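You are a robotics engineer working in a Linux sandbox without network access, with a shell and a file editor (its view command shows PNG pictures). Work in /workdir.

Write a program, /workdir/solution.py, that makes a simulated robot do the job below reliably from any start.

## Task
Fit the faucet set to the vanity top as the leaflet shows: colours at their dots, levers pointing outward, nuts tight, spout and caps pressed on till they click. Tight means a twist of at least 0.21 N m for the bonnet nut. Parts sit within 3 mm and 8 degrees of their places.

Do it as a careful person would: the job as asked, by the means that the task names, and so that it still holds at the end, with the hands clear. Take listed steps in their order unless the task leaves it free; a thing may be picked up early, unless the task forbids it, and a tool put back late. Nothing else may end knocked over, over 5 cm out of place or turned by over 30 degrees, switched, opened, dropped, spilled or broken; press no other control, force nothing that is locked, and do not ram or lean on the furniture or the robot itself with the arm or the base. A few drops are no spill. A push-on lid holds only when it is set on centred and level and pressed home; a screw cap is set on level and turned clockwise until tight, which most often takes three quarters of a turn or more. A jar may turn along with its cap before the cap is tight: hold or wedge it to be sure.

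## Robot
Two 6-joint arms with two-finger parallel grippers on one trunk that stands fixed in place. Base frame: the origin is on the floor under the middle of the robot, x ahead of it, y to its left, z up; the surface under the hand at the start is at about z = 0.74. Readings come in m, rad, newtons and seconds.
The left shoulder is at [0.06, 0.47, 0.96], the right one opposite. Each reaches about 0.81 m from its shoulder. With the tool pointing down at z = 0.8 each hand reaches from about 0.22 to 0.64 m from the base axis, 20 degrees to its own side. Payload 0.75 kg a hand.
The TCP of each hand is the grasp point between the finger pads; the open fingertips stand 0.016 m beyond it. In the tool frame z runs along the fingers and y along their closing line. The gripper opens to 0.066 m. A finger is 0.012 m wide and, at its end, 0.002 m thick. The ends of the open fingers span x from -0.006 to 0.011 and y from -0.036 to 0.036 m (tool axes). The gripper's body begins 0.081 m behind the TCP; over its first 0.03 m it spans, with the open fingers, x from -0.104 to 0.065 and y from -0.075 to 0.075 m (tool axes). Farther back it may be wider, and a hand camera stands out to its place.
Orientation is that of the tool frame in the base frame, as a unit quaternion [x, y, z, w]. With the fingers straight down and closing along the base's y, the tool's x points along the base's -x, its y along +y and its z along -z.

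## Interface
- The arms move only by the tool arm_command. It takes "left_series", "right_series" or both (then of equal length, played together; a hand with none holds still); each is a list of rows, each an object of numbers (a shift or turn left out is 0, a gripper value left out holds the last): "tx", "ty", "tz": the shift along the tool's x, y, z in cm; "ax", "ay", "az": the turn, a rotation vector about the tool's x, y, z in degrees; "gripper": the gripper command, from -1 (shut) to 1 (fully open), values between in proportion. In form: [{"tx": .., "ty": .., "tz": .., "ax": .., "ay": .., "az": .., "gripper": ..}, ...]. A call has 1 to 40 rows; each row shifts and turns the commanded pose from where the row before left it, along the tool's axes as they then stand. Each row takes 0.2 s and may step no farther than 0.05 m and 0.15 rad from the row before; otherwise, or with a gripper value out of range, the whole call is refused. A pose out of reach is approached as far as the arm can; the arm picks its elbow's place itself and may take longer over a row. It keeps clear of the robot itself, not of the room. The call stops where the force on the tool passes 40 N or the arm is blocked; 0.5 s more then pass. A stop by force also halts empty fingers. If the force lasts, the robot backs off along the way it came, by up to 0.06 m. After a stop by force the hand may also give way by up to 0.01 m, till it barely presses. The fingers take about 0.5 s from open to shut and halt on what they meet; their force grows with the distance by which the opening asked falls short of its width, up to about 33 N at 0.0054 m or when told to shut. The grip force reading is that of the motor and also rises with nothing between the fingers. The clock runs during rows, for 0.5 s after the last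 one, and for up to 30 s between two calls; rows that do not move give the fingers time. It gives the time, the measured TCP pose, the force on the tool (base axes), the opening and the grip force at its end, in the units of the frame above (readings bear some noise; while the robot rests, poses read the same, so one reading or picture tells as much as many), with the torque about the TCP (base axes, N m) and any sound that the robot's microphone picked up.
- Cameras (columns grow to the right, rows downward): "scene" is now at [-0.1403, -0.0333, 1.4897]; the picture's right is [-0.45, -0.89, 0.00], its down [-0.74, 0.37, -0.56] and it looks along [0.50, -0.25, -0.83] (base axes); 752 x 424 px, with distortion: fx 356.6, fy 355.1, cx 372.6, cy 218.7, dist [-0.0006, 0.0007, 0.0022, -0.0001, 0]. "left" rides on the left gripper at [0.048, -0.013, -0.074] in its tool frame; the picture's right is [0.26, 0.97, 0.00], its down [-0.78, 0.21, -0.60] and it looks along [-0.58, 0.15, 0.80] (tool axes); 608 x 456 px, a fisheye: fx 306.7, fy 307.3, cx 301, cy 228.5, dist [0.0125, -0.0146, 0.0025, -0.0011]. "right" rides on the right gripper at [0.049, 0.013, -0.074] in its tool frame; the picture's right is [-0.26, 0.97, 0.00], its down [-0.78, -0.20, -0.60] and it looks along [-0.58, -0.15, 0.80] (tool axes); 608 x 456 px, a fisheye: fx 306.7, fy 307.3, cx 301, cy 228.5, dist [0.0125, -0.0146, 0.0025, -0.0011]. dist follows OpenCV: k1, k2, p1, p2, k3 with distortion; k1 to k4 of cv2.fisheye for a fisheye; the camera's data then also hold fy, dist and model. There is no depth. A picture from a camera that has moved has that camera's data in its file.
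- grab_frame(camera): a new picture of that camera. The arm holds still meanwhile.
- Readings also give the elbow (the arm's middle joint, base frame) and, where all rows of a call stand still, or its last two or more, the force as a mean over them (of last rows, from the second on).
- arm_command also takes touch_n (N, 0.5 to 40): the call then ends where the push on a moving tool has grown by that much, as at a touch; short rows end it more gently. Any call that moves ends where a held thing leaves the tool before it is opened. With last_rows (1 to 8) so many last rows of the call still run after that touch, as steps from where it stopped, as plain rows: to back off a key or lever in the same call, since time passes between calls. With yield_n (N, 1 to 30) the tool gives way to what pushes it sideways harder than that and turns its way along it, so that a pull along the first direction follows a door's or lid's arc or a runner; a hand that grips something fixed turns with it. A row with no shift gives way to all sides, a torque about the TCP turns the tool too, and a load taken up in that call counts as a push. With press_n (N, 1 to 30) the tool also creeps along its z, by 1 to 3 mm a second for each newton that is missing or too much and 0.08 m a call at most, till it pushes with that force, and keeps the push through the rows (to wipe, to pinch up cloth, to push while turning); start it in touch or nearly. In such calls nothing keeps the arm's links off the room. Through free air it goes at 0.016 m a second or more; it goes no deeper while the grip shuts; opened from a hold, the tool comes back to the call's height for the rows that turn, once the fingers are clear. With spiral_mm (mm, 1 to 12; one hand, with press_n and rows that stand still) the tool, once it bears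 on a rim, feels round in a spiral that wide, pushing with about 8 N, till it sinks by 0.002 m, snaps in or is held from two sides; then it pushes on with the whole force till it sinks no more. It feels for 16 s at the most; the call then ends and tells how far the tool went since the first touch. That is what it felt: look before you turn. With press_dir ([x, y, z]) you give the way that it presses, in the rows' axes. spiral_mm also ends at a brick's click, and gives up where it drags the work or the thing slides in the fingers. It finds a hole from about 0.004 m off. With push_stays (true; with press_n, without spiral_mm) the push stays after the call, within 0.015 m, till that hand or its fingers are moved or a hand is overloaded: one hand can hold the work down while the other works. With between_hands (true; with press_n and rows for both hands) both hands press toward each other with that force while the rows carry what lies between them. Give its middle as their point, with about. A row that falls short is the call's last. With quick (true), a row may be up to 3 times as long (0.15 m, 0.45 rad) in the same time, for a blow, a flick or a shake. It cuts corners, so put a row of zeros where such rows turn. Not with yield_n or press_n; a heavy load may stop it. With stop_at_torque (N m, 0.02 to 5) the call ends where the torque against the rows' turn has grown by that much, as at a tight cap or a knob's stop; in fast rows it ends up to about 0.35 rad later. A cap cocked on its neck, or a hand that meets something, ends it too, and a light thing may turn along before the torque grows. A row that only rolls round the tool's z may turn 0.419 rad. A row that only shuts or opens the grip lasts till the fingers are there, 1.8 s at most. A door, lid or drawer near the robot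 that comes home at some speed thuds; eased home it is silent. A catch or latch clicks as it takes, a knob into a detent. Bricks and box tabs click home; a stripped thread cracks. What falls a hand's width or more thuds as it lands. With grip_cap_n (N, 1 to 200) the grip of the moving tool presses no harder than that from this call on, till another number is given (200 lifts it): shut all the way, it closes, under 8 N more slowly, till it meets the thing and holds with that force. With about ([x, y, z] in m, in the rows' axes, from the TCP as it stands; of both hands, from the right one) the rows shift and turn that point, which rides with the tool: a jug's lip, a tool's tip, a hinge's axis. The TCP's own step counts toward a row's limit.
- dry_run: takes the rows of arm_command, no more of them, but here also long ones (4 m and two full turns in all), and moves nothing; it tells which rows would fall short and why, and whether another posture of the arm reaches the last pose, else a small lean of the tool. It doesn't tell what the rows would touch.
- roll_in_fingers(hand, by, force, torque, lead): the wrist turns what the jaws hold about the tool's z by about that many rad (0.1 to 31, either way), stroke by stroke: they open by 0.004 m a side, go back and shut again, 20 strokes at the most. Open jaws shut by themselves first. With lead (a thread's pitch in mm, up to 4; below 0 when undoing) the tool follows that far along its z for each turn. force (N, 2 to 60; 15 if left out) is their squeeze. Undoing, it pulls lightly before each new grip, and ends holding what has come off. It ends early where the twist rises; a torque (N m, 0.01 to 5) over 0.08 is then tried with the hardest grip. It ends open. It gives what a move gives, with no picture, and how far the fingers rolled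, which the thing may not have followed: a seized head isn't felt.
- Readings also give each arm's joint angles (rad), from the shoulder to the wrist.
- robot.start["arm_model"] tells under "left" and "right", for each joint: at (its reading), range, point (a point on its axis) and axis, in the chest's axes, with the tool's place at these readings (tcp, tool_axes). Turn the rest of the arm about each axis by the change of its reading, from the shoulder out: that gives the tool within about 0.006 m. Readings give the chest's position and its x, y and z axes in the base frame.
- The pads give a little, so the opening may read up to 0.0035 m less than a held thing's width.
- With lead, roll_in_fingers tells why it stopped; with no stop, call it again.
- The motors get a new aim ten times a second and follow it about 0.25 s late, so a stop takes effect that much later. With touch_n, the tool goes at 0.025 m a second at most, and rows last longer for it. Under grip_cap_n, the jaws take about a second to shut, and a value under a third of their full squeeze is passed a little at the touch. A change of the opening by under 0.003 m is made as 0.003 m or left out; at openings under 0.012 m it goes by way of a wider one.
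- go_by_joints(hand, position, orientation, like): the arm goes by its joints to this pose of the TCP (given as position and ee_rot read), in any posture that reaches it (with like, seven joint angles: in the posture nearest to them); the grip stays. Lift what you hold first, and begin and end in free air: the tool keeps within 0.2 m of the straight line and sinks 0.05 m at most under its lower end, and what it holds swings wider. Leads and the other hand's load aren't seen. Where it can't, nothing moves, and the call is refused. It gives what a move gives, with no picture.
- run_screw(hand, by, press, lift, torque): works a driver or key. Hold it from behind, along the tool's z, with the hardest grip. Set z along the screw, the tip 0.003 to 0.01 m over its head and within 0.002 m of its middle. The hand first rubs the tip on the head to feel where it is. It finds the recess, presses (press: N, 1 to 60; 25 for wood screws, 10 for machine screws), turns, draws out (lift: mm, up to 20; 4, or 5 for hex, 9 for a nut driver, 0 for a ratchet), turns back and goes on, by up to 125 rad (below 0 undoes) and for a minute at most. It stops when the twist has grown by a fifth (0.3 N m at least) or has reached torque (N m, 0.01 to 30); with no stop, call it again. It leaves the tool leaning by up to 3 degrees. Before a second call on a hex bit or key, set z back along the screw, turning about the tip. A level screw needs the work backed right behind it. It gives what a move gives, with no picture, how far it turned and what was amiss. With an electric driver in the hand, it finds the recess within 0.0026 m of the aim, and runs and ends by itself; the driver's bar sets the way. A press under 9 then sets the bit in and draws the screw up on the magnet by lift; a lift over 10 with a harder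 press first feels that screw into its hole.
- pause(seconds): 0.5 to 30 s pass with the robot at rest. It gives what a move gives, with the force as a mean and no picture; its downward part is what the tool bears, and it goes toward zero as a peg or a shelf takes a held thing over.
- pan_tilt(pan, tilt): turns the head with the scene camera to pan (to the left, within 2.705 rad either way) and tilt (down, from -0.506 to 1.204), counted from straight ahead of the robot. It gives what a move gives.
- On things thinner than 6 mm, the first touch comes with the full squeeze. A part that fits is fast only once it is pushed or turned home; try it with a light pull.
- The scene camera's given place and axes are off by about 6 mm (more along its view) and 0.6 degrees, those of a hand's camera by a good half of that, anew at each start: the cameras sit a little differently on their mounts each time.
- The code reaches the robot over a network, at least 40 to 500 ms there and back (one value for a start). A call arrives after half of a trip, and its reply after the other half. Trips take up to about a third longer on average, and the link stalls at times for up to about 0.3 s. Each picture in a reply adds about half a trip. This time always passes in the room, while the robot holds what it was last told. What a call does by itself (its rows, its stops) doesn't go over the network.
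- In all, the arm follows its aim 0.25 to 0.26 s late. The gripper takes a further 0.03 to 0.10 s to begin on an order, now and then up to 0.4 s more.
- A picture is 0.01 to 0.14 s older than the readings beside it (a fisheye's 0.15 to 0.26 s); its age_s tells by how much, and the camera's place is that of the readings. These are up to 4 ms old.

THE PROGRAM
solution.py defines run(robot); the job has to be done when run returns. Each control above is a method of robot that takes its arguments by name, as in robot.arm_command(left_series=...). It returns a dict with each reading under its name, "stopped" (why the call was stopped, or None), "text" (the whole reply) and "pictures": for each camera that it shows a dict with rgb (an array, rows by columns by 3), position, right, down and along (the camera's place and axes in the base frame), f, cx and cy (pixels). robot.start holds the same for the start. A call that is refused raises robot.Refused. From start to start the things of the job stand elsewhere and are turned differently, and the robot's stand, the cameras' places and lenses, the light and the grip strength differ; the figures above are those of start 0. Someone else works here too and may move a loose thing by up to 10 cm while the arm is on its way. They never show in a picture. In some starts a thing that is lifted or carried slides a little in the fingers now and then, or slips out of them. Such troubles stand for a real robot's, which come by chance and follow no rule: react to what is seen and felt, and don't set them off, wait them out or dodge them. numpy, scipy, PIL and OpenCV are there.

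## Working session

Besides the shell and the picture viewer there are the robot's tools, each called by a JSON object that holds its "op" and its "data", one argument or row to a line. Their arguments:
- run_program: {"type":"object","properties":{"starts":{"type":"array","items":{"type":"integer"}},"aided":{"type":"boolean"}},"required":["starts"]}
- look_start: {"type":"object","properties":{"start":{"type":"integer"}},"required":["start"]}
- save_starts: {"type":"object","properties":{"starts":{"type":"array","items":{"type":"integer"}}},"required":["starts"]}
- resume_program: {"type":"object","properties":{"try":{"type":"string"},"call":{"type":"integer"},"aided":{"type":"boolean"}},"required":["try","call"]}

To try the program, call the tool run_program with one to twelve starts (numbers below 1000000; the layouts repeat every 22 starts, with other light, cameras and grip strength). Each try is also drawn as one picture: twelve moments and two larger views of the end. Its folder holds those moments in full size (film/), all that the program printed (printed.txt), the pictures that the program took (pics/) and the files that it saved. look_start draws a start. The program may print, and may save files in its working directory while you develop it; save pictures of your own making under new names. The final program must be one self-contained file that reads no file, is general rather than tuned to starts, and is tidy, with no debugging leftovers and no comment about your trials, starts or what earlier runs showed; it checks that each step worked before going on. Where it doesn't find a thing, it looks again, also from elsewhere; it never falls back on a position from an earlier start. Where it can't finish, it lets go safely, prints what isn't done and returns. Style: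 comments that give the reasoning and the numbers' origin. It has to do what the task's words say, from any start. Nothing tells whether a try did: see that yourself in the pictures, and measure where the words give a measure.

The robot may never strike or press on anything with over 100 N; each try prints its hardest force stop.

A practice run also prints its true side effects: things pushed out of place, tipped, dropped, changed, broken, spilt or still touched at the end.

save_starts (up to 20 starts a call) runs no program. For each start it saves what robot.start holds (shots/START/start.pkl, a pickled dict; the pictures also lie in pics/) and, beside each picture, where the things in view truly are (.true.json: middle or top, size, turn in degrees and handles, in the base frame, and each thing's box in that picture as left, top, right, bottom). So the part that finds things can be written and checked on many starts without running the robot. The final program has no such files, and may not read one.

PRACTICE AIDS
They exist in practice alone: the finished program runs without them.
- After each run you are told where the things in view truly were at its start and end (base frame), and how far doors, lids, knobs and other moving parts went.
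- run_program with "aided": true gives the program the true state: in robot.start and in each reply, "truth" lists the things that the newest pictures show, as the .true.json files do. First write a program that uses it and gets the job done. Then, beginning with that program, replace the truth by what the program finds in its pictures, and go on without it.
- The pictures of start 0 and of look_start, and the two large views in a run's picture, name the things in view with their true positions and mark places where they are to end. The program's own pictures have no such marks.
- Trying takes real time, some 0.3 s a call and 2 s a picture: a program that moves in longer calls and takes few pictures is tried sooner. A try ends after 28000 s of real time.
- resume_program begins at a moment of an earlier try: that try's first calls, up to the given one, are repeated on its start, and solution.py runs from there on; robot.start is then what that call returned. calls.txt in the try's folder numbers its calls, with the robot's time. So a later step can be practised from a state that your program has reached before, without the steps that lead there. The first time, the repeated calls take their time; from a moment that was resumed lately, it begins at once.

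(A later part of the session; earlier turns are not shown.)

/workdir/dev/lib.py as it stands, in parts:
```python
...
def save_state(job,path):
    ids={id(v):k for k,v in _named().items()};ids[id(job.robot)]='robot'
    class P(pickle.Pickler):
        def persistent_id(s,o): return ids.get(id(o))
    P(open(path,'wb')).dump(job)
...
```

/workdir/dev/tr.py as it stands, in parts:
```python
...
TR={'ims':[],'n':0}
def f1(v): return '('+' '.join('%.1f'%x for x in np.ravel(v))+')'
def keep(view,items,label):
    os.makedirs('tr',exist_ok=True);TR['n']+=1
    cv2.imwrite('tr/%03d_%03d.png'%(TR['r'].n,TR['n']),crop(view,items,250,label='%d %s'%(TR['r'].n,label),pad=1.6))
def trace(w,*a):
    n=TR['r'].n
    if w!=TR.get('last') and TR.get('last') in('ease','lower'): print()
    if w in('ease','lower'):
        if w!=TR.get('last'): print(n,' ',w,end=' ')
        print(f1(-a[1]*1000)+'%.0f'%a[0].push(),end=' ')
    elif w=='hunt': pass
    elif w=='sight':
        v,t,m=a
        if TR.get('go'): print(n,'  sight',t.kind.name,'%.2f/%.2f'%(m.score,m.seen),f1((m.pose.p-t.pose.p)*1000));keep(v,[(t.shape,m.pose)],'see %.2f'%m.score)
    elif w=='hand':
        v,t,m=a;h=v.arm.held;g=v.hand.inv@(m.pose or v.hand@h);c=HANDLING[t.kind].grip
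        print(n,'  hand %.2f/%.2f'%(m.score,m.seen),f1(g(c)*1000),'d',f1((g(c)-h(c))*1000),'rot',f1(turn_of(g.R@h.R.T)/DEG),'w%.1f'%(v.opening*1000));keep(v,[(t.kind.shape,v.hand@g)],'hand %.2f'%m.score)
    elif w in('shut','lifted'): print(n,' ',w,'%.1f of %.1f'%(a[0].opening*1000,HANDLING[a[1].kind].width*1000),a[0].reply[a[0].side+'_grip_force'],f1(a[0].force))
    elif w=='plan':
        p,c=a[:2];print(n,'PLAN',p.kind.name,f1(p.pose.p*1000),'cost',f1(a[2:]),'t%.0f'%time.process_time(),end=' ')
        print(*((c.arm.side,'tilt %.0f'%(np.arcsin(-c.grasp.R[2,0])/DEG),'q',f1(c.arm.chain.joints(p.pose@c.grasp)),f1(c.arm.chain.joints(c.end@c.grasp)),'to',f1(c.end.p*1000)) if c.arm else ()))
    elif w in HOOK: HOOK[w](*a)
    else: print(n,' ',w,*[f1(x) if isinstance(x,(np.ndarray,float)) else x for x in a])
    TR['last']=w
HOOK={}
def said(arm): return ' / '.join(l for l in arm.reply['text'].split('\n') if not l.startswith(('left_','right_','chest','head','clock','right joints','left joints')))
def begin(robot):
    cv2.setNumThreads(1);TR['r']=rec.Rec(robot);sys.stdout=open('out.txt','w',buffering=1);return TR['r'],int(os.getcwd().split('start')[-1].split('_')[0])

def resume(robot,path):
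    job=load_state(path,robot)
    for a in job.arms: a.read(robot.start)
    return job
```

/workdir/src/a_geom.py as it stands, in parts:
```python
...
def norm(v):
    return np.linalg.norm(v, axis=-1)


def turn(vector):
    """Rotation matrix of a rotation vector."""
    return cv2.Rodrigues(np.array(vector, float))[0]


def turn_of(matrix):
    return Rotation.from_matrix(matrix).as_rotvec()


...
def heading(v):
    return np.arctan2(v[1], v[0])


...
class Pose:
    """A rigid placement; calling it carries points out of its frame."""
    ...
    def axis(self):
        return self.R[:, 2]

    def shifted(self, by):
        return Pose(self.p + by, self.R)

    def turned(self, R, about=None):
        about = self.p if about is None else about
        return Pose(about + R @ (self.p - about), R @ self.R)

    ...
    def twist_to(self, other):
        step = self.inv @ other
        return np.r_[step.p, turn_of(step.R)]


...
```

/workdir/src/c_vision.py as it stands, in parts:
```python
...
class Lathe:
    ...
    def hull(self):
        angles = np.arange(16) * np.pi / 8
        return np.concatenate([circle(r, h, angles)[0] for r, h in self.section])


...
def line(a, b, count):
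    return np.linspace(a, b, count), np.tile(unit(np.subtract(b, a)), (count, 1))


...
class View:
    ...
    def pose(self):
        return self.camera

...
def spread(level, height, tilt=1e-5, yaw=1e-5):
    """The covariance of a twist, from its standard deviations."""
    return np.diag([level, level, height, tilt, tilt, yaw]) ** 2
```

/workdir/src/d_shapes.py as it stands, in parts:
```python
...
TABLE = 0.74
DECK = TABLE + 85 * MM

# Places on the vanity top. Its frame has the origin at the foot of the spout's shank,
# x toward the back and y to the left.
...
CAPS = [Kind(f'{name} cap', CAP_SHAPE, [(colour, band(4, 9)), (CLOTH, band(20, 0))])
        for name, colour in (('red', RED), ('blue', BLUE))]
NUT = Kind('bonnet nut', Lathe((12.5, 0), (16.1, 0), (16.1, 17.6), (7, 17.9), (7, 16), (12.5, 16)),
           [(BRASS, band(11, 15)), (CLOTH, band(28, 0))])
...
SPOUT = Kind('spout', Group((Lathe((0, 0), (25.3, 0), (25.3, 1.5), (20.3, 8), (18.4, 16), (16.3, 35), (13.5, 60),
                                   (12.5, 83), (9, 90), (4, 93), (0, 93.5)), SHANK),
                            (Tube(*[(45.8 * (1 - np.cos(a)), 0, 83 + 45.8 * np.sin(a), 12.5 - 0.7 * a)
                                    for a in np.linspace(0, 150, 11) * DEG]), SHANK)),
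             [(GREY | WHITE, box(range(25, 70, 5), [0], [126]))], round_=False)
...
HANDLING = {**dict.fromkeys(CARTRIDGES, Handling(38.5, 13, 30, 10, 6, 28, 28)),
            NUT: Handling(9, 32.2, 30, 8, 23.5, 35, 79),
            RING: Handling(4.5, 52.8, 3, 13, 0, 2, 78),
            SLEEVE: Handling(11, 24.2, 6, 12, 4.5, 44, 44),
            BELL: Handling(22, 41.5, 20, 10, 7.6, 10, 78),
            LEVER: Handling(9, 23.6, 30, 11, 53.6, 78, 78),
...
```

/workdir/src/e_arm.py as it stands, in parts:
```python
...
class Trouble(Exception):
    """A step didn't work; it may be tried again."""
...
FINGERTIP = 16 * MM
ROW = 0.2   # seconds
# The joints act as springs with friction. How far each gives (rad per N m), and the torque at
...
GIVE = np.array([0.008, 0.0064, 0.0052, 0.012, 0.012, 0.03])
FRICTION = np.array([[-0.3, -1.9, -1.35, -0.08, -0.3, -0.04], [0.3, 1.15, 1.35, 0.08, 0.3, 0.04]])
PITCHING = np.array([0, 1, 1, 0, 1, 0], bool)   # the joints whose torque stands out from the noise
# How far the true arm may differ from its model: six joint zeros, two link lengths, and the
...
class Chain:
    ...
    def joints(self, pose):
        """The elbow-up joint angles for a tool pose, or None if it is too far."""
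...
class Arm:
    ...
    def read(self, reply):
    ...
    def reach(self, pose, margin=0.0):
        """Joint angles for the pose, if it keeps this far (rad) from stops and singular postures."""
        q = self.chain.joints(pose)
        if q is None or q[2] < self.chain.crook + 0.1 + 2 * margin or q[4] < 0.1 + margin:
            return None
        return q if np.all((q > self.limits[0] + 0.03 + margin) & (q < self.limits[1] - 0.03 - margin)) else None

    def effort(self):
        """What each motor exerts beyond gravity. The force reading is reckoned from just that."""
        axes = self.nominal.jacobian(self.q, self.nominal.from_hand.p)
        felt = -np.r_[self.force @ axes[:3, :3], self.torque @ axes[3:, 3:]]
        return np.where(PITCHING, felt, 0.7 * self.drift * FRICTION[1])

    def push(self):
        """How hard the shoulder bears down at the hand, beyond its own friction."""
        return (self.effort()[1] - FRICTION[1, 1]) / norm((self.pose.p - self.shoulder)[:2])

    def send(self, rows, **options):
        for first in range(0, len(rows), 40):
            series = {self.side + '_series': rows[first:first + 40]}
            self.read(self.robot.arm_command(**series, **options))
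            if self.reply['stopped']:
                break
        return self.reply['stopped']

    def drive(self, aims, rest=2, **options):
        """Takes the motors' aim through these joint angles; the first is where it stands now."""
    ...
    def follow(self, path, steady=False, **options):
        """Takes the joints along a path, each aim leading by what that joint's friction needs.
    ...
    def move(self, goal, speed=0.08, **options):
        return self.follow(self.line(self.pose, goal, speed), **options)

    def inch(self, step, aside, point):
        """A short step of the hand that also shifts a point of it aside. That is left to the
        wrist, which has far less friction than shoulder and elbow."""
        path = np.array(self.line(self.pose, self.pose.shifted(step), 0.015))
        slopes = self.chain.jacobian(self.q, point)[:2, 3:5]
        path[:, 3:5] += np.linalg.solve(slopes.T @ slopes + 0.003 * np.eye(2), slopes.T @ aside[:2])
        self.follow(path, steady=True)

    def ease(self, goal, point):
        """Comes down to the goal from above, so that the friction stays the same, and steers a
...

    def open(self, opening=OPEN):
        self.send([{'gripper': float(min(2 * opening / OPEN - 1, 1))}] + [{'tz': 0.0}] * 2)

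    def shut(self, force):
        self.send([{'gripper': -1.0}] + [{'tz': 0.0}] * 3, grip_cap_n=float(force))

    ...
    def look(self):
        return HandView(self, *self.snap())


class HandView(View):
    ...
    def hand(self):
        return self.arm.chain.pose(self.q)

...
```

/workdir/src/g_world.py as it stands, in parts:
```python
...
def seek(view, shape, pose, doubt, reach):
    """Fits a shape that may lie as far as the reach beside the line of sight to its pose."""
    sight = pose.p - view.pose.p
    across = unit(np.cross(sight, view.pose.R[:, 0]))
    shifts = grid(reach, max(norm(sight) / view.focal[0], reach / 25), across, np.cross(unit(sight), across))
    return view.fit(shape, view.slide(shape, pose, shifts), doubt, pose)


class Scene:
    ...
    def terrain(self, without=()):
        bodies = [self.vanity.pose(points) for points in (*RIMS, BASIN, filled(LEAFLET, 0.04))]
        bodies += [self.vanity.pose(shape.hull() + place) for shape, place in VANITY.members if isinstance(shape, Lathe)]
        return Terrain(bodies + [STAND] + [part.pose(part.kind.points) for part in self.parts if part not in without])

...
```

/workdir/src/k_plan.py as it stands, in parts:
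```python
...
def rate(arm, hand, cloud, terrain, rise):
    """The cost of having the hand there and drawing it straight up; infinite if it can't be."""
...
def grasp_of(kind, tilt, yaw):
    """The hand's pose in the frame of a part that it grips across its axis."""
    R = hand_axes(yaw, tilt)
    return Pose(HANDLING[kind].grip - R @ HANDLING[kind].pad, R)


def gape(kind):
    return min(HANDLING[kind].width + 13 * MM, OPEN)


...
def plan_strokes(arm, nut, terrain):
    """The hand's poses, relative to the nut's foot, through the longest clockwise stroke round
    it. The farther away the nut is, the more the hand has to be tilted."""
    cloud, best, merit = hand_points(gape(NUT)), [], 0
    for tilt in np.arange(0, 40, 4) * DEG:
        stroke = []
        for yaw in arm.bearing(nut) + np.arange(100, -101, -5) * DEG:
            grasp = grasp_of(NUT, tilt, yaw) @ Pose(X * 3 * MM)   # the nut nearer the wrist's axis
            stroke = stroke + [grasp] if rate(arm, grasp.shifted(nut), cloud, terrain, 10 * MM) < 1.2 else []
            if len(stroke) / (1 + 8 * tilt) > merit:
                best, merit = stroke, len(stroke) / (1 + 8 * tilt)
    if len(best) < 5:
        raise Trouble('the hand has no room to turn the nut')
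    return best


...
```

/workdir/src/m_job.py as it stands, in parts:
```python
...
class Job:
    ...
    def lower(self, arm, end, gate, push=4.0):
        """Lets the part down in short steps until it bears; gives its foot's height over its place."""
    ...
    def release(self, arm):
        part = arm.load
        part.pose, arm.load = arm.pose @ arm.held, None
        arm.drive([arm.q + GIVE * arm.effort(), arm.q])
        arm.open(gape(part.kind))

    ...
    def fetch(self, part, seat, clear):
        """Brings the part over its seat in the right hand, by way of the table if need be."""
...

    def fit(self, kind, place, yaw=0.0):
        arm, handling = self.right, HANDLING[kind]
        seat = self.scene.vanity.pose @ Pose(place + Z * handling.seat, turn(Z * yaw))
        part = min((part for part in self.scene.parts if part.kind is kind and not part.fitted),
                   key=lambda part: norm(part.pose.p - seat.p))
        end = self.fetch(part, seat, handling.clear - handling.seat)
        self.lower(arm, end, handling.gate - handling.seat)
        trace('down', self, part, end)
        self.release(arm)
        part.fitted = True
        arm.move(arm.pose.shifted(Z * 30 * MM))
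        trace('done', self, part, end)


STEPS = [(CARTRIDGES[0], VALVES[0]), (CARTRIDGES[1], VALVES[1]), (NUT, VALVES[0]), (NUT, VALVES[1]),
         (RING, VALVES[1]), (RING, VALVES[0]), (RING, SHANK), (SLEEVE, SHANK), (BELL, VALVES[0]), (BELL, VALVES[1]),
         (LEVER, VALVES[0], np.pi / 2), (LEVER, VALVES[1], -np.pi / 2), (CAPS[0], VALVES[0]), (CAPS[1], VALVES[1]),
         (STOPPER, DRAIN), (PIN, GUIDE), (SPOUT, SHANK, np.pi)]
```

```bash
cd /workdir; ls -d runs/013*; cat runs/013*/out.txt
```

```text
runs/013_start12
41 [-0.  0. -1.]
4 stroke 0 0.0306 -5.697767237424908
   yaw 108 (0.7 -0.1 2.4) push -2.6 [-0.09  0.09  0.07] 
   yaw 82 (1.5 -0.4 3.8) push 3.2 [ 0.   -0.17  0.02] 
   yaw 58 (0.2 -0.6 3.6) push -9.3 [-0.2   0.22  0.09] 
   yaw 32 (-0.5 -1.2 0.7) push 0.7 [-0.04  0.29 -0.05] 
   yaw 8 (-1.1 -1.0 0.2) push -12.2 [-0.05  0.25  0.05] 
   yaw -17 (-1.1 -0.6 0.0) push -5.5 [-0.04  0.26  0.02] 
   yaw -42 (-1.7 -0.1 0.2) push -11.5 [-0.04  0.33  0.04] 
   yaw -67 (-1.5 0.4 -0.1) push -7.6 [ 0.1  -0.2   0.09] 
   yaw -72 (-1.3 0.5 -0.1) push -7.6 [-0.15  0.16  0.12] 
0.4981678429653553 23.422142745493147
19 stroke 1 0.0313 -5.362449779163142
   yaw 108 (-0.1 -0.2 1.7) push -0.1 [ 0.13 -0.31  0.06] 
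   yaw 83 (0.2 -0.4 1.6) push -3.4 [ 0.13 -0.11  0.03] 
   yaw 58 (0.3 -0.6 1.4) push 0.7 [-0.07 -0.09  0.11] 
   yaw 33 (2.8 1.1 1.7) push -11.6 [-0.08  0.24  0.03] 
   yaw 8 (3.0 -0.6 1.6) push -7.6 [-0.18 -0.12  0.11] 
   yaw -17 (1.6 -1.6 1.9) push -7.4 [ 0.12 -0.28  0.01] 
   yaw -43 (0.9 -2.5 1.8) push -4.8 [-0.12  0.16  0.07] 
   yaw -67 (-0.1 -2.8 1.6) push -4.6 [-0.11  0.33 -0.01] 
   yaw -72 (-0.5 -2.8 1.8) push -5.9 [ 0.3  -0.28 -0.02] 
0.5050102339733662 22.519646664228343
34 stroke 2 0.0313 -5.630096477872365
   yaw 108 (0.1 -0.1 -0.4) push 0.6 [-0.13  0.19  0.05] 
   yaw 82 (0.4 -0.4 -1.0) push -0.6 [ 0.14  0.07 -0.02] 
   yaw 58 (0.2 -0.7 -1.1) push -0.8 [-0.02  0.25  0.  ] 
   yaw 33 (-0.0 -0.8 -1.2) push -3.6 [ 0.03 -0.29  0.06] 
   yaw 8 (-0.2 -1.2 -1.4) push -5.6 [-0.3   0.21  0.14] 
   yaw -18 (-0.6 -1.0 -0.8) push -6.1 [-0.12  0.32  0.07] 
   yaw -42 (-1.0 -0.8 -0.5) push -7.4 [ 0.22 -0.22 -0.01] 
   yaw -67 (-0.9 -0.5 -0.7) push -4.1 [0.04 0.07 0.04] 
   yaw -72 (-1.0 -0.5 -0.8) push -1.6 [-0.06 -0.13  0.12] 
0.5428824957487108 21.35314401954669
49 stroke 3 0.0313 -4.851157935084132
   yaw 108 (0.0 -0.2 0.5) push 0.3 [ 0.06 -0.21  0.05] 
   yaw 83 (0.2 -0.4 0.3) push 0.8 [ 0.18 -0.19  0.  ] 
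   yaw 58 (1.0 0.7 0.4) push 1.3 [ 0.16 -0.14 -0.03] 
   yaw 33 (1.9 0.3 -0.5) push 2.0 [-0.21  0.35  0.1 ] 
   yaw 8 (1.8 -0.8 -0.1) push -13.3 [-0.25  0.2   0.13] 
   yaw -18 (1.5 -1.8 -0.4) push -4.2 [-0.09  0.06  0.07] 
   yaw -42 (0.7 -2.4 -0.6) push -6.0 [-0.33  0.29  0.09] 
   yaw -68 (-0.6 -1.9 1.6) push -4.8 [0.01 0.01 0.05] 
   yaw -72 (-0.6 -1.9 1.5) push -5.7 [-0.2   0.4   0.03] 
0.408100709105631 23.201893958624154
64 stroke 4 0.0313 -5.118817220983866
   yaw 108 (0.2 -0.0 0.5) push -1.4 [ 0.29 -0.21  0.  ] 
   yaw 83 (0.3 -0.5 0.9) push -0.2 [ 0.14 -0.29  0.06] 
   yaw 58 (0.4 -0.8 1.4) push -8.2 [-0.09  0.32  0.05] 
   yaw 33 (-0.1 -1.1 3.6) push -8.6 [ 0.04 -0.33  0.03] 
   yaw 8 (-0.2 -1.1 3.3) push -4.5 [-0.08 -0.18  0.11] 
   yaw -17 (-0.4 -1.1 3.1) push -4.0 [-0.34  0.25  0.08] 
   yaw -42 (-0.8 -0.9 3.1) push -10.3 [0.03 0.02 0.07] 
   yaw -67 (-1.1 -0.6 3.1) push -3.0 [-0.22  0.34  0.05] 
   yaw -72 (-1.2 -0.5 3.2) push -3.3 [ 0.17 -0.27 -0.01] 
0.3482410401518717 25.97092345878538
79 stroke 5 0.0313 -4.825654169206141
   yaw 108 (0.5 -1.1 -0.4) push -0.6 [-0.08  0.15  0.02] 
   yaw 83 (0.1 -1.2 -0.6) push 1.8 [ 0.01 -0.26  0.1 ] 
   yaw 58 (1.0 0.4 -1.0) push 2.5 [-0.09  0.08  0.05] 
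   yaw 33 (2.0 0.3 -1.2) push 1.6 [-0.29  0.22  0.1 ] 
   yaw 8 (1.9 -0.8 -0.9) push -13.7 [-0.14 -0.01  0.14] 
   yaw -17 (1.7 -1.6 -1.4) push -1.5 [-0.33  0.26  0.14] 
   yaw -42 (0.5 -2.2 -0.9) push -6.4 [-0.08  0.2   0.03] 
   yaw -67 (-0.5 -2.2 -0.8) push -5.6 [-0.11  0.23  0.17] 
   yaw -72 (-1.0 -1.0 -0.6) push -5.5 [-0.21  0.16  0.2 ] 
0.3824369483723928 24.931623393600333
94 stroke 6 0.0315 -6.11043378455872
   yaw 109 (0.9 -1.9 0.1) push 1.1 [ 0.02 -0.35  0.2 ] 
   yaw 83 (-0.1 -7.9 -0.1) push 7.6 [-0.11  0.02  0.34] 
   yaw 60 (-5.7 -11.6 -0.4) push 10.7 [ 0.15 -0.13  0.03] stopped in row 7 (right hand): the torque grew by the amount asked; the commanded pose is now the measured one
   yaw 59.8 [-0.25  0.23  0.14] 
   yaw 59.4 [-0.23  0.28  0.18] 
   yaw 59.1 [-0.18  0.21  0.2 ] 
   yaw 57.8 [ 0.24 -0.14  0.13] 
   yaw 57.6 [-0.09 -0.05  0.21] 
   yaw 56.7 [0.01 0.39 0.15] 
   yaw 56.1 [0.18 0.04 0.18] 
   yaw 55.5 [-0.01 -0.27  0.22] 
   yaw 54.8 [0.15 0.03 0.2 ] 
   yaw 54.3 [0.17 0.   0.19] 
   yaw 53.7 [0.1  0.07 0.19] 
   yaw 52.7 [0.13 0.   0.15] 
```

```bash
cd /workdir; cat > solution.py <<'E'
exec(open('/workdir/dev/lib.py').read());exec(open('/workdir/dev/tr.py').read())
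def run(robot):
    robot,st=begin(robot)
    try:
        job=resume(robot,'/workdir/runs/012_start12/down_118.pkl');TR['go']=1
        a=job.right;part=a.load;nut=job.scene.vanity.pose(VALVES[0]+Z*.0215)
        job.release(a)
        S=[g.shifted(nut)@Pose(X*MM) for g in plan_strokes(a,nut,job.scene.terrain([part]))]
        def say(): print('   yaw %.1f'%(heading(-a.pose.R[:,0])/DEG),f1((a.pose(held)-nut)*1000),'push %.1f'%a.push(),a.torque,said(a))
        for k in range(8):
            yaw=np.argmin([norm(turn_of(g.R@a.pose.R.T)) for g in S])
            a.follow(a.line(a.pose,S[yaw].shifted(Z*.012),.05)+[a.reach(g.shifted(Z*.012)) for g in S[:yaw][::-1]])
            a.ease(S[0],Z*.008)
            a.shut(33);held=a.pose.inv(nut);print(robot.n,'stroke',k,a.opening,a.push())
            lead=GIVE*[0,FRICTION[1,1],0,0,0,0]
            s=a.drive([a.q+GIVE*a.effort()]+[a.reach(a.pose.turned(turn(-Z*i*5*DEG),nut))+lead for i in range(len(S))],stop_at_torque=.2);say()
            if s: break
            a.open(gape(NUT))
        print(a.reply['text'])
        for i in range(25):
            a.send([{'az':1.5},{'tz':0},{'tz':0}]);say()
            if 'crack' in a.heard: break
    except Exception: traceback.print_exc(file=sys.stdout)
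E
```

```text
(no output)
```

{"op": "resume_program", "data": {
  "try": "012_start12",
  "call": 118
}}

```text
start 12: the program ran to its end; ended at 354 s after 64 calls; force stops 0; side effects: fs nut0 is still touched; picture: runs/014_start12/film.png
truly, at the start (base frame, m): red-banded cartridge middle [0.565, -0.164, 0.782], turned -81.0 degrees; handle bell middle [0.446, 0.003, 0.763], turned -108.0 degrees; faucet lever middle [0.477, -0.632, 0.766], turned -86.0 degrees; blue-banded cartridge middle [0.547, -0.045, 0.782], turned -81.0 degrees; handle bell middle [0.38, -0.724, 0.763], turned -94.0 degrees; faucet lever middle [0.557, -0.627, 0.766], turned -86.0 degrees; base ring middle [0.372, -0.09, 0.744], turned -59.0 degrees; base ring middle [0.259, -0.59, 0.744], turned -69.0 degrees; base ring middle [0.33, 0.017, 0.744], turned -67.0 degrees; seal sleeve middle [0.255, -0.048, 0.749], turned -120.0 degrees; lift pin middle [0.556, -0.105, 0.79], turned -81.0 degrees; drain stopper middle [0.425, -0.826, 0.762], turned -75.0 degrees; bonnet nut middle [0.46, -0.103, 0.749], turned -67.0 degrees; red index cap middle [0.249, -0.686, 0.747], turned -78.0 degrees; bonnet nut middle [0.36, -0.633, 0.749], turned -100.0 degrees; blue index cap middle [0.392, 0.117, 0.747], turned -88.0 degrees
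truly, at the end (base frame, m): red-banded cartridge middle [0.478, -0.248, 0.867], turned 132.0 degrees; handle bell middle [0.446, 0.003, 0.763], turned -108.0 degrees; faucet lever middle [0.477, -0.632, 0.766], turned -86.0 degrees; blue-banded cartridge middle [0.479, -0.452, 0.867], turned -105.0 degrees; handle bell middle [0.38, -0.724, 0.763], turned -94.0 degrees; faucet lever middle [0.557, -0.627, 0.766], turned -86.0 degrees; base ring middle [0.372, -0.09, 0.744], turned -59.0 degrees; base ring middle [0.33, 0.017, 0.744], turned -67.0 degrees; seal sleeve middle [0.255, -0.048, 0.749], turned -120.0 degrees; lift pin middle [0.556, -0.105, 0.79], turned -81.0 degrees; drain stopper middle [0.425, -0.826, 0.762], turned -75.0 degrees; bonnet nut middle [0.478, -0.248, 0.855], turned 132.0 degrees; red index cap middle [0.249, -0.686, 0.747], turned -78.0 degrees; bonnet nut middle [0.36, -0.633, 0.749], turned -100.0 degrees; blue index cap middle [0.392, 0.117, 0.747], turned -88.0 degrees; faucet spout middle [0.525, -0.729, 0.829], turned -86.0 degrees
```

```bash
cd /workdir; cat runs/014*/out.txt
```

```text
4   ease (-1.1 -1.5 8.7)-9 (-0.5 0.3 7.3)0 (0.6 1.0 3.0)2 (-0.1 0.7 0.5)1 8 stroke 0 0.0301 4.317985479835596
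   yaw -71.8 (-0.5 -0.7 -1.0) push -6.1 [0.03 0.22 0.02] 
(-1.0 0.3 9.6)-9 (-1.2 -0.7 6.3)1 (0.3 0.5 4.8)2 (0.5 0.6 0.3)2 18 stroke 1 0.0308 4.125588107223631
   yaw -71.8 (-0.5 -0.8 -1.0) push -1.9 [-0.05 -0.04  0.1 ] 
(0.8 2.1 14.3)-0 (1.1 2.3 12.8)2 (-0.5 0.5 9.5)1 (-0.2 -0.5 5.2)2 (0.5 -0.2 0.9)2 28 stroke 2 0.0308 5.250729158419884
   yaw -72.0 (-0.6 -0.5 -0.8) push -1.9 [0.02 0.26 0.02] 
(-2.4 -0.6 9.3)1 (-0.3 0.0 5.7)1 (1.2 0.8 4.1)2 (1.1 0.9 0.2)1 38 stroke 3 0.0299 2.5643353898214993
   yaw -57.7 (-0.4 -0.6 -1.0) push -3.1 [-0.13  0.55 -0.09] stopped in row 39 (right hand): the torque grew by the amount asked; the commanded pose is now the measured one
clock: 323.5
left_position: [0.2925, 0.4793, 1.0773]
left_ee_rot: [0.017, 1.0, 0.017, 0.011]
left_force: [0.6, 0.3, 0.8]
left_ft_torque: [0.0, 0.02, 0.0]
left_gripper_width: 0.066
left_grip_force: 0.1
left_joint angles: [-0.012, -0.431, 0.0, 1.936, -0.033, 1.614, -0.049]
left_elbow: [-0.0111, 0.4691, 1.2571]
right_position: [0.4767, -0.246, 0.8633]
right_ee_rot: [0.504, 0.863, 0.022, -0.004]
right_force: [6.2, 2.8, 0.9]
right_ft_torque: [-0.13, 0.55, -0.09]
right_gripper_width: 0.0299
right_grip_force: 26.2
right_joint angles: [0.48, 0.503, 0.0, 1.522, 0.037, 1.086, 1.518]
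right_elbow: [0.2341, -0.379, 1.194]
right joints allow a turn about the tool's z of: [1.571, -4.538]
chest position: [-0.0, 0.0, 0.9599]
chest axes: [[1.0, 0.0, 0.0], [0.0, 1.0, 0.0], [0.0, 0.0, 1.0]]
stopped in row 39 (right hand): the torque grew by the amount asked; the commanded pose is now the measured one
   yaw -57.7 (-0.4 -0.7 -1.0) push -2.9 [-0.08 -0.15  0.13] 
   yaw -59.2 (-0.5 -0.7 -1.0) push -3.5 [-0.11 -0.05  0.15] 
   yaw -60.7 (-0.5 -0.6 -1.0) push -3.7 [-0.12  0.01  0.07] 
   yaw -62.3 (-0.6 -0.6 -1.0) push -2.2 [-0.22  0.16  0.11] 
   yaw -63.8 (-0.5 -0.6 -1.1) push -2.0 [-0.18  0.16  0.08] 
   yaw -65.3 (-0.5 -0.6 -1.1) push -3.5 [-0.08 -0.1   0.11] 
   yaw -66.8 (-0.5 -0.6 -1.1) push -2.3 [-0.17  0.05  0.03] 
   yaw -68.5 (-0.5 -0.5 -1.1) push -1.8 [-0.13 -0.04  0.1 ] 
   yaw -69.9 (-0.6 -0.6 -1.1) push -2.1 [-0.12 -0.03  0.05] 
   yaw -71.5 (-0.4 -0.5 -1.1) push -2.1 [-0.11 -0.04  0.07] 
   yaw -72.9 (-0.5 -0.6 -1.1) push -3.1 [-0.08 -0.18  0.1 ] 
   yaw -74.2 (-0.5 -0.6 -1.1) push -3.5 [-0.1  -0.16  0.06] 
   yaw -75.7 (-0.5 -0.6 -1.1) push -3.4 [ 0.01 -0.29  0.08] 
   yaw -77.3 (-0.5 -0.6 -1.1) push -3.8 [-0.06 -0.16  0.04] 
   yaw -78.8 (-0.6 -0.5 -1.1) push -3.4 [-0.05 -0.14  0.06] 
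   yaw -80.3 (-0.6 -0.5 -1.1) push -4.6 [ 0.03 -0.3   0.06] 
   yaw -81.9 (-0.6 -0.5 -1.1) push -5.2 [-0.01 -0.27  0.06] 
   yaw -83.3 (-0.6 -0.6 -1.1) push -4.9 [ 0.07 -0.4   0.09] 
   yaw -84.7 (-0.6 -0.5 -1.1) push -3.9 [ 0.   -0.22  0.08] 
   yaw -86.2 (-0.5 -0.5 -1.2) push -3.2 [ 0.02 -0.27  0.07] 
   yaw -87.6 (-0.6 -0.6 -1.2) push -3.2 [ 0.02 -0.3   0.11] 
   yaw -89.3 (-0.7 -0.5 -1.2) push -3.4 [-0.1  -0.15  0.05] 
   yaw -90.7 (-0.7 -0.5 -1.2) push -3.3 [ 0.01 -0.35  0.06] 
   yaw -92.1 (-0.6 -0.5 -1.1) push -3.4 [-0.01 -0.35  0.06] 
   yaw -93.9 (-0.7 -0.5 -1.1) push -4.6 [ 0.09 -0.44  0.05] 
```

```bash
cd /workdir; head -2 runs/014*/calls.txt; tail -1 runs/014*/calls.txt; python3 - <<'E'
s=open('solution.py').read()
s=s.replace("stop_at_torque=.2","stop_at_torque=.3").replace("if s: break","if s and a.torque[2]>.18: break").replace("        print(a.reply['text'])\n","").replace("range(25)","range(16)")
open('solution.py','w').write(s)
E
```

```text
1 3.7 s arm_command
2 5.8 s arm_command
182 354.0 s arm_command
```

{"op": "resume_program", "data": {
  "try": "012_start12",
  "call": 118
}}

```text
start 12: the program ran to its end; ended at 447 s after 94 calls; force stops 2, the hardest at 53 N; side effects: none; picture: runs/015_start12/film.png
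truly, at the start (base frame, m): red-banded cartridge middle [0.565, -0.164, 0.782], turned -81.0 degrees; handle bell middle [0.446, 0.003, 0.763], turned -108.0 degrees; faucet lever middle [0.477, -0.632, 0.766], turned -86.0 degrees; blue-banded cartridge middle [0.547, -0.045, 0.782], turned -81.0 degrees; handle bell middle [0.38, -0.724, 0.763], turned -94.0 degrees; faucet lever middle [0.557, -0.627, 0.766], turned -86.0 degrees; base ring middle [0.372, -0.09, 0.744], turned -59.0 degrees; base ring middle [0.259, -0.59, 0.744], turned -69.0 degrees; base ring middle [0.33, 0.017, 0.744], turned -67.0 degrees; seal sleeve middle [0.255, -0.048, 0.749], turned -120.0 degrees; lift pin middle [0.556, -0.105, 0.79], turned -81.0 degrees; drain stopper middle [0.425, -0.826, 0.762], turned -75.0 degrees; bonnet nut middle [0.46, -0.103, 0.749], turned -67.0 degrees; red index cap middle [0.249, -0.686, 0.747], turned -78.0 degrees; bonnet nut middle [0.36, -0.633, 0.749], turned -100.0 degrees; blue index cap middle [0.392, 0.117, 0.747], turned -88.0 degrees
truly, at the end (base frame, m): red-banded cartridge middle [0.478, -0.248, 0.867], turned 131.0 degrees; handle bell middle [0.446, 0.003, 0.763], turned -108.0 degrees; faucet lever middle [0.477, -0.632, 0.766], turned -86.0 degrees; blue-banded cartridge middle [0.479, -0.452, 0.867], turned -105.0 degrees; handle bell middle [0.38, -0.724, 0.763], turned -94.0 degrees; faucet lever middle [0.557, -0.627, 0.766], turned -86.0 degrees; base ring middle [0.372, -0.09, 0.744], turned -59.0 degrees; base ring middle [0.33, 0.017, 0.744], turned -67.0 degrees; seal sleeve middle [0.255, -0.048, 0.749], turned -120.0 degrees; lift pin middle [0.556, -0.105, 0.79], turned -81.0 degrees; drain stopper middle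 [0.425, -0.826, 0.762], turned -75.0 degrees; bonnet nut middle [0.478, -0.248, 0.853], turned -173.0 degrees; red index cap middle [0.249, -0.686, 0.747], turned -78.0 degrees; bonnet nut middle [0.36, -0.633, 0.749], turned -100.0 degrees; blue index cap middle [0.392, 0.117, 0.747], turned -88.0 degrees; faucet spout middle [0.525, -0.729, 0.829], turned -86.0 degrees
```

```bash
cd /workdir; grep yaw runs/015*/out.txt
```

```text
   yaw -71.3 (-0.3 -0.6 -0.9) push -7.1 [-0.31  0.39  0.11] 
   yaw -71.3 (-0.5 -0.9 -1.2) push -3.2 [-0.26  0.27  0.16] 
   yaw -71.6 (-1.1 -0.6 -0.6) push -2.7 [ 0.18 -0.3   0.02] 
   yaw -71.6 (-0.6 -0.7 -1.3) push -0.6 [-0.12  0.71  0.02] 
   yaw -71.0 (-0.6 -0.6 -0.9) push -6.2 [-0.21  0.09  0.14] 
   yaw -59.0 (-4.3 5.6 -0.2) push -2.6 [ 0.11 -0.58 -0.04] stopped in row 40 (right hand): the torque grew by the amount asked; the commanded pose is now the measured one
   yaw 33.2 (-19.5 -13.3 0.3) push 3.4 [-0.1  -0.42  0.11] stops so far: 1, the hardest at 53 N / stopped in row 22 (right hand): the force on the tool passed its limit at 53 N (the readings are from after the stop); the commanded pose is now the measured one
   yaw 15.9 (-21.6 -6.8 0.1) push 3.3 [ 0.36 -0.14 -0.2 ] stops so far: 2, the hardest at 53 N / stopped in row 25 (right hand): the force on the tool passed its limit at 52 N (the readings are from after the stop); the commanded pose is now the measured one
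   yaw 15.3 (-20.1 -8.1 0.2) push -2.9 [ 0.08  0.05 -0.02] stops so far: 2, the hardest at 53 N
   yaw 14.0 (-20.5 -7.5 0.2) push -2.0 [-0.07 -0.09  0.06] stops so far: 2, the hardest at 53 N
   yaw 12.4 (-20.6 -7.7 0.0) push -2.8 [ 0.19 -0.22 -0.01] stops so far: 2, the hardest at 53 N
   yaw 10.9 (-20.2 -7.5 0.0) push -1.6 [-0.06  0.3  -0.02] stops so far: 2, the hardest at 53 N
   yaw 9.5 (-20.0 -7.3 0.9) push -0.6 [-0.02  0.27 -0.02] stops so far: 2, the hardest at 53 N
   yaw 8.4 (-20.3 -6.7 0.8) push -1.1 [-0.23  0.21  0.11] stops so far: 2, the hardest at 53 N
   yaw 6.6 (-19.7 -7.7 0.8) push -0.6 [ 0.08  0.02 -0.03] stops so far: 2, the hardest at 53 N
   yaw 5.2 (-19.9 -7.2 0.8) push -1.2 [-0.22  0.16  0.08] stops so far: 2, the hardest at 53 N
   yaw 3.4 (-19.7 -7.9 0.7) push -2.0 [-0.07  0.    0.05] stops so far: 2, the hardest at 53 N
   yaw 2.2 (-20.2 -7.0 0.7) push -2.6 [-0.17  0.11  0.09] stops so far: 2, the hardest at 53 N
   yaw 0.5 (-19.7 -7.5 0.6) push -2.4 [-0.15  0.    0.03] stops so far: 2, the hardest at 53 N
   yaw -0.8 (-20.2 -6.9 0.6) push -2.8 [-0.11  0.01  0.07] stops so far: 2, the hardest at 53 N
   yaw -2.5 (-20.1 -6.8 0.4) push -2.4 [-0.17  0.02  0.1 ] stops so far: 2, the hardest at 53 N
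   yaw -3.9 (-21.1 -6.9 0.5) push -2.2 [ 0.19 -0.21 -0.02] stops so far: 2, the hardest at 53 N
   yaw -5.3 (-20.4 -6.7 0.2) push -3.4 [-0.08  0.25 -0.01] stops so far: 2, the hardest at 53 N
   yaw -7.0 (-20.4 -7.1 0.1) push -2.4 [-0.12  0.08  0.07] stops so far: 2, the hardest at 53 N
```

```bash
cd /workdir; grep -o "[0-9]* stroke.*" runs/015*/out.txt; cat > solution.py <<'E'
exec(open('/workdir/dev/lib.py').read());exec(open('/workdir/dev/tr.py').read())
def run(robot):
    robot,st=begin(robot)
    try:
        job=resume(robot,'/workdir/runs/012_start12/down_118.pkl');TR['go']=1
        a=job.right;part=a.load;nut=job.scene.vanity.pose(VALVES[0]+Z*.0215);held=a.pose.inv(nut);a.load=None
        def say(): print('   yaw %.1f'%(heading(-a.pose.R[:,0])/DEG),f1((a.pose(held)-nut)*1000),f1(a.force),a.torque,'%.1f'%(a.opening*1000),said(a))
        say()
        for i in range(20):
            a.send([{'az':1.0},{'tz':0},{'tz':0}]);say()
        a.open(.045);say()
        a.read(robot.roll_in_fingers(hand='right',by=1.0,force=15,torque=0.3,lead=1.5));say()
    except Exception: traceback.print_exc(file=sys.stdout)
E
```

```text
8 stroke 0 0.0299 5.077079646280957
18 stroke 1 0.0308 3.064026660720019
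29 stroke 2 0.0306 4.4150896239080755
39 stroke 3 0.0301 3.696046157754049
49 stroke 4 0.0306 4.6795351210132745
59 stroke 5 0.0306 4.527971391542119
68 stroke 6 0.0306 2.956462651140807
76 stroke 7 0.0311 5.45242047126727
```

{"op": "resume_program", "data": {
  "try": "015_start12",
  "call": 186
}}

```text
start 12: the program ran to its end; ended at 461 s after 22 calls; force stops 0; side effects: none; picture: runs/016_start12/film.png
truly, at the start (base frame, m): red-banded cartridge middle [0.565, -0.164, 0.782], turned -81.0 degrees; handle bell middle [0.446, 0.003, 0.763], turned -108.0 degrees; faucet lever middle [0.477, -0.632, 0.766], turned -86.0 degrees; blue-banded cartridge middle [0.547, -0.045, 0.782], turned -81.0 degrees; handle bell middle [0.38, -0.724, 0.763], turned -94.0 degrees; faucet lever middle [0.557, -0.627, 0.766], turned -86.0 degrees; base ring middle [0.372, -0.09, 0.744], turned -59.0 degrees; base ring middle [0.259, -0.59, 0.744], turned -69.0 degrees; base ring middle [0.33, 0.017, 0.744], turned -67.0 degrees; seal sleeve middle [0.255, -0.048, 0.749], turned -120.0 degrees; lift pin middle [0.556, -0.105, 0.79], turned -81.0 degrees; drain stopper middle [0.425, -0.826, 0.762], turned -75.0 degrees; bonnet nut middle [0.46, -0.103, 0.749], turned -67.0 degrees; red index cap middle [0.249, -0.686, 0.747], turned -78.0 degrees; bonnet nut middle [0.36, -0.633, 0.749], turned -100.0 degrees; blue index cap middle [0.392, 0.117, 0.747], turned -88.0 degrees
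truly, at the end (base frame, m): red-banded cartridge middle [0.478, -0.248, 0.867], turned 130.0 degrees; handle bell middle [0.446, 0.003, 0.763], turned -108.0 degrees; faucet lever middle [0.477, -0.632, 0.766], turned -86.0 degrees; blue-banded cartridge middle [0.479, -0.452, 0.867], turned -105.0 degrees; handle bell middle [0.38, -0.724, 0.763], turned -94.0 degrees; faucet lever middle [0.557, -0.627, 0.766], turned -86.0 degrees; base ring middle [0.372, -0.09, 0.744], turned -59.0 degrees; base ring middle [0.33, 0.017, 0.744], turned -67.0 degrees; seal sleeve middle [0.255, -0.048, 0.749], turned -120.0 degrees; lift pin middle [0.556, -0.105, 0.79], turned -81.0 degrees; drain stopper middle [0.425, -0.826, 0.762], turned -75.0 degrees; bonnet nut middle [0.478, -0.249, 0.853], turned -167.0 degrees; red index cap middle [0.249, -0.686, 0.747], turned -78.0 degrees; bonnet nut middle [0.36, -0.633, 0.749], turned -100.0 degrees; blue index cap middle [0.392, 0.117, 0.747], turned -88.0 degrees; faucet spout middle [0.525, -0.729, 0.829], turned -86.0 degrees
```

```bash
cd /workdir; cat runs/016*/out.txt
```

```text
   yaw 128.5 (0.0 0.0 0.0) (-0.9 -0.9 5.2) [ 0.11 -0.12  0.01] 30.6 
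   yaw 128.5 (-0.0 0.0 0.0) (-4.8 -2.9 4.7) [ 0.25 -0.21  0.05] 30.6 
   yaw 127.1 (0.1 -0.3 -0.1) (-0.1 -0.8 4.9) [-0.01  0.17  0.02] 30.6 
   yaw 126.3 (0.2 -0.5 -0.1) (-4.4 -3.0 4.0) [ 0.14 -0.06  0.05] 30.4 
   yaw 125.4 (0.4 -0.7 -0.1) (-4.3 -3.0 4.2) [ 0.16 -0.06  0.08] 30.4 
   yaw 124.9 (0.3 -0.7 -0.0) (-5.0 -3.2 2.9) [ 0.27 -0.19  0.12] 30.1 
   yaw 124.3 (0.2 -0.7 -0.0) (-6.0 -3.4 0.5) [ 0.13 -0.45  0.25] 30.1 
   yaw 123.1 (0.4 -0.7 -0.2) (7.1 3.5 7.7) [-0.16  0.25  0.28] 30.1 
   yaw 122.4 (0.2 -0.6 -0.2) (-2.4 -1.8 3.3) [ 0.06 -0.32  0.28] 30.1 
   yaw 121.4 (0.3 -0.5 -0.2) (4.0 1.2 5.9) [-0.02  0.28  0.21] 30.1 
   yaw 120.9 (0.1 -0.5 -0.2) (-6.3 -3.5 2.4) [ 0.11 -0.36  0.35] 30.1 
   yaw 120.1 (0.0 -0.2 -0.2) (-5.6 -3.5 2.4) [ 0.09 -0.29  0.37] 30.1 
   yaw 119.3 (0.1 -0.2 -0.1) (-6.1 -4.5 2.5) [ 0.19 -0.35  0.35] 30.1 
   yaw 118.1 (0.1 -0.3 -0.2) (-3.5 -2.2 3.1) [ 0.18 -0.28  0.38] 30.1 
   yaw 117.4 (0.2 -0.3 -0.2) (-3.0 -3.0 4.0) [0.07 0.17 0.38] 30.1 
   yaw 116.7 (0.2 -0.4 -0.2) (-0.7 -1.2 5.5) [-0.21  0.1   0.5 ] 30.1 
   yaw 115.8 (0.2 -0.5 -0.2) (-8.7 -5.8 2.3) [ 0.17 -0.36  0.4 ] 30.1 
   yaw 114.5 (0.3 -0.8 -0.3) (-5.7 -3.7 3.4) [ 0.17 -0.36  0.43] 30.1 
   yaw 113.5 (0.7 -1.0 -0.5) (6.1 1.5 9.2) [-0.14  0.41  0.45] 30.1 
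   yaw 112.7 (0.6 -1.1 -0.5) (4.5 1.5 6.9) [-0.22  0.13  0.48] 30.4 
   yaw 111.2 (0.7 -1.4 -0.4) (-6.0 -4.5 2.9) [ 0.16 -0.3   0.37] 30.4 
   yaw 108.6 (0.4 -0.9 -0.7) (-1.2 -1.2 3.0) [-0.01  0.24 -0.02] 45.3 
   yaw 50.8 (4.9 -0.3 1.5) (-9.6 -4.9 1.4) [-0.05  0.28 -0.03] 66.0 fingers rolled: 0.995 / strokes: 2
```

```bash
cd /workdir; python3 - <<'E'
p='src/k_plan.py';s=open(p).read()
s=s.replace("@ Pose(X * 3 * MM)   # the nut nearer","@ Pose(X * 2 * MM)   # the nut nearer")
s=s.replace("grasp = grasp_of(NUT, tilt, yaw) @","hand = Pose(nut) @ grasp_of(NUT, tilt, yaw) @").replace("stroke + [grasp] if rate(arm, grasp.shifted(nut),","stroke + [hand] if rate(arm, hand,").replace("terrain, 10 * MM) < 1.2","terrain, 14 * MM) < 1.2")
s=s.replace('''"""The hand's poses, relative to the nut's foot, through the longest clockwise stroke round
    it. The farther''','''"""The hand's poses, 5 degrees apart, through the longest clockwise stroke round a nut.
    The farther''')
open(p,'w').write(s)
p='src/m_job.py';s=open(p).read()
a=s.index("    def fit(")
b=s.index("STEPS = ")
s=s[:a]+'''    # ---- fitting

    def grip_nut(self, arm, stroke):
        """Turns the open hand back to the start of the stroke and grips there."""
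        now = np.argmin([norm(arm.pose.twist_to(hand)[3:]) for hand in stroke])
        back = [hand.shifted(Z * 12 * MM) for hand in stroke[now::-1]]
        arm.follow(arm.line(arm.pose, back[0], 0.05) + [arm.reach(hand) for hand in back])
        arm.ease(stroke[0], HANDLING[NUT].pad)
        arm.shut(HARDEST)
        if abs(arm.opening - HANDLING[NUT].width) > 4 * MM:
            raise Trouble('the bonnet nut was missed')

    def tighten(self, nut):
        arm, foot = self.right, nut.pose.p - Z * 2 * MM   # halfway down its thread
        stroke, snug, turned = plan_strokes(arm, foot, self.scene.terrain([nut])), False, 0
        trace('strokes', len(stroke), np.arccos(-stroke[0].axis[2]) / DEG)
        while turned < 6 * 360:   # the thread has some three turns
            self.grip_nut(arm, stroke)
            start, held, twists = arm.pose, arm.pose.inv(foot), []
            # The fingers slip and wander off a tight nut, so the turn goes in short pieces, and
            # in very short ones from a fresh grip once the nut has met resistance.
            pieces = np.arange(1.5, 21, 1.5)[:, None] if snug else np.array_split(
                np.arange(1, len(stroke)) * 5, int(np.ceil(len(stroke) / 5 - 0.2)))
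            aims = [arm.q + GIVE * arm.effort()]
            for angles in pieces:
                aims = aims[-1:] + [arm.chain.joints(start.turned(turn(-Z * angle * DEG), foot)) + BEARING
                                    for angle in angles]
                stopped = arm.drive(aims, stop_at_torque=1.0 if snug else 0.25)
                twists.append(arm.torque[2])
                wandered = norm((arm.pose(held) - foot)[:2]) > 3.5 * MM
                trace('turn', arm, foot - arm.pose(held))
                if stopped or wandered or (np.mean(twists[-3:]) > 0.38 if snug else twists[-1] > 0.22):
                    break
            else:
                stopped = wandered = False
            turned += angles[-1]
            arm.relax()
            arm.open(gape(NUT))
            # The wrist's own friction, 0.04 N m, is in the reading.
            if snug and len(twists) > 2 and np.mean(twists[-3:]) > TIGHT + 0.09:
                return
            snug = bool(stopped or wandered or twists[-1] > 0.22)
        raise Trouble('the bonnet nut does not get tight')

    def fit(self, kind, place, yaw=0.0):
        arm, handling = self.right, HANDLING[kind]
        seat = self.scene.vanity.pose @ Pose(place + Z * handling.seat, turn(Z * yaw))
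        part = min((part for part in self.scene.parts if part.kind is kind and not part.fitted),
                   key=lambda part: norm(part.pose.p - seat.p))
        end = self.fetch(part, seat, handling.clear - handling.seat)
        self.lower(arm, end, handling.gate - handling.seat)
        trace('down', self, part, end)
        self.release(arm)
        part.fitted = True
        if kind is NUT:
            part.pose = end
            self.tighten(part)
        arm.move(arm.pose.shifted(Z * 30 * MM))
        trace('done', self, part, end)


'''+s[b:]
s=s.replace("        arm.drive([arm.q + GIVE * arm.effort(), arm.q])\n","        arm.relax()\n")
open(p,'w').write(s)
p='src/e_arm.py';s=open(p).read()
s=s.replace("    def open(self",'''    def relax(self):
        """Takes the strain out of the joints, so that the hand won't jump when it lets go."""
        self.drive([self.q + GIVE * self.effort(), self.q + BEARING / 2])

    def open(self''')
s=s.replace("PITCHING =","BEARING = GIVE * FRICTION[1] * [0, 1, 0, 0, 0, 0]   # the lead with which the hand is about to sink\nPITCHING =")
s=s.replace("ROW = 0.2","HARDEST = 200   # the grip cap that leaves the full squeeze\nROW = 0.2")
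open(p,'w').write(s)
p='src/d_shapes.py';s=open(p).read()
s=s.replace("DECK = TABLE + 85 * MM\n","DECK = TABLE + 85 * MM\nTIGHT = 0.21   # N m\n")
open(p,'w').write(s)
p='dev/tr.py';s=open(p).read()
s=s.replace("in('ease','lower')","in('ease','lower','turn')").replace("print(f1(-a[1]*1000)+'%.0f'%a[0].push(),end=' ')","print('%.0f:%.2f'%(norm(a[1][:2])*1000,a[0].torque[2]) if w=='turn' else f1(-a[1]*1000)+'%.0f'%a[0].push(),end=' ')")
s=s.replace("if w in('ease','lower','turn'):","if w=='ease' and a[1][2]<-.001: return\n    if w in('ease','lower','turn'):")
s=s.replace("    if w!=TR.get('last') and TR.get('last') in('ease','lower','turn'): print()\n    if w=='ease' and a[1][2]<-.001: return\n","    if w=='ease' and a[1][2]<-.001: return\n    if w!=TR.get('last') and TR.get('last') in('lower','turn'): print()\n")
open(p,'w').write(s)
E
cat > solution.py <<'E'
exec(open('/workdir/dev/lib.py').read());exec(open('/workdir/dev/tr.py').read())
def down(job,part,end):
    a=job.right;save_state(job,'down_%d.pkl'%TR['r'].n)
    if part.kind in (*CAPS,SPOUT):
        for i in range(12):
            a.inch(-Z*.003,0*Z,a.held.p);print('PRESS',said(a),f1((a.pose(a.held.p)-end.p)*1000),'%.0f'%a.push())
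            if a.push()>25: break
def done(job,part,end):
    a=job.right;a.open();v=a.look();m=seek(v,part.kind.shape,end,spread(.002,.004,.05),.01);print('  done %.2f'%m.score,f1((m.pose.p-end.p)*1000),f1(m.pose.axis[:2]/DEG));keep(v,[(part.kind.shape,m.pose)],'done')
    save_state(job,'done_%d.pkl'%TR['r'].n)
HOOK.update(down=down,done=done)
def run(robot):
    robot,st=begin(robot)
    try:
        job=resume(robot,'/workdir/runs/012_start12/done_89.pkl' if st==12 else '/workdir/runs/012_start18/done_134.pkl');TR['go']=1
        for i in (3,4,9,11,13) if st==12 else (16,): job.fit(*STEPS[i])
    except Exception: traceback.print_exc(file=sys.stdout)
E
```

```text
(no output)
```

{"op": "resume_program", "data": {
  "try": "012_start12",
  "call": 89
}}

```text
start 12: the program ran to its end; ended at 727 s after 330 calls; force stops 1, the hardest at 45 N; side effects: fs lever0 is still touched; fs blue is still touched; picture: runs/017_start12/film.png
truly, at the start (base frame, m): red-banded cartridge middle [0.565, -0.164, 0.782], turned -81.0 degrees; handle bell middle [0.446, 0.003, 0.763], turned -108.0 degrees; faucet lever middle [0.477, -0.632, 0.766], turned -86.0 degrees; blue-banded cartridge middle [0.547, -0.045, 0.782], turned -81.0 degrees; handle bell middle [0.38, -0.724, 0.763], turned -94.0 degrees; faucet lever middle [0.557, -0.627, 0.766], turned -86.0 degrees; base ring middle [0.372, -0.09, 0.744], turned -59.0 degrees; base ring middle [0.259, -0.59, 0.744], turned -69.0 degrees; base ring middle [0.33, 0.017, 0.744], turned -67.0 degrees; seal sleeve middle [0.255, -0.048, 0.749], turned -120.0 degrees; lift pin middle [0.556, -0.105, 0.79], turned -81.0 degrees; drain stopper middle [0.425, -0.826, 0.762], turned -75.0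 degrees; bonnet nut middle [0.46, -0.103, 0.749], turned -67.0 degrees; red index cap middle [0.249, -0.686, 0.747], turned -78.0 degrees; bonnet nut middle [0.36, -0.633, 0.749], turned -100.0 degrees; blue index cap middle [0.392, 0.117, 0.747], turned -88.0 degrees
truly, at the end (base frame, m): red-banded cartridge middle [0.478, -0.248, 0.867], turned 132.0 degrees; handle bell middle [0.446, 0.003, 0.763], turned -108.0 degrees; faucet lever middle [0.479, -0.482, 0.887], turned -90.0 degrees; blue-banded cartridge middle [0.478, -0.451, 0.867], turned -107.0 degrees; handle bell middle [0.479, -0.452, 0.856], turned -48.0 degrees; faucet lever middle [0.557, -0.627, 0.765], turned -86.0 degrees; base ring middle [0.372, -0.09, 0.744], turned -59.0 degrees; base ring middle [0.479, -0.452, 0.829], turned 18.0 degrees; base ring middle [0.33, 0.017, 0.744], turned -67.0 degrees; seal sleeve middle [0.255, -0.048, 0.749], turned -120.0 degrees; lift pin middle [0.556, -0.105, 0.79], turned -81.0 degrees; drain stopper middle [0.425, -0.826, 0.762], turned -75.0 degrees; bonnet nut middle [0.46, -0.103, 0.749], turned -67.0 degrees; blue index cap middle [0.483, -0.452, 0.905], turned -134.0 degrees; faucet spout middle [0.525, -0.729, 0.829], turned -86.0 degrees; peg board middle [0.519, -0.669, 0.766], turned -86.0 degrees
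```

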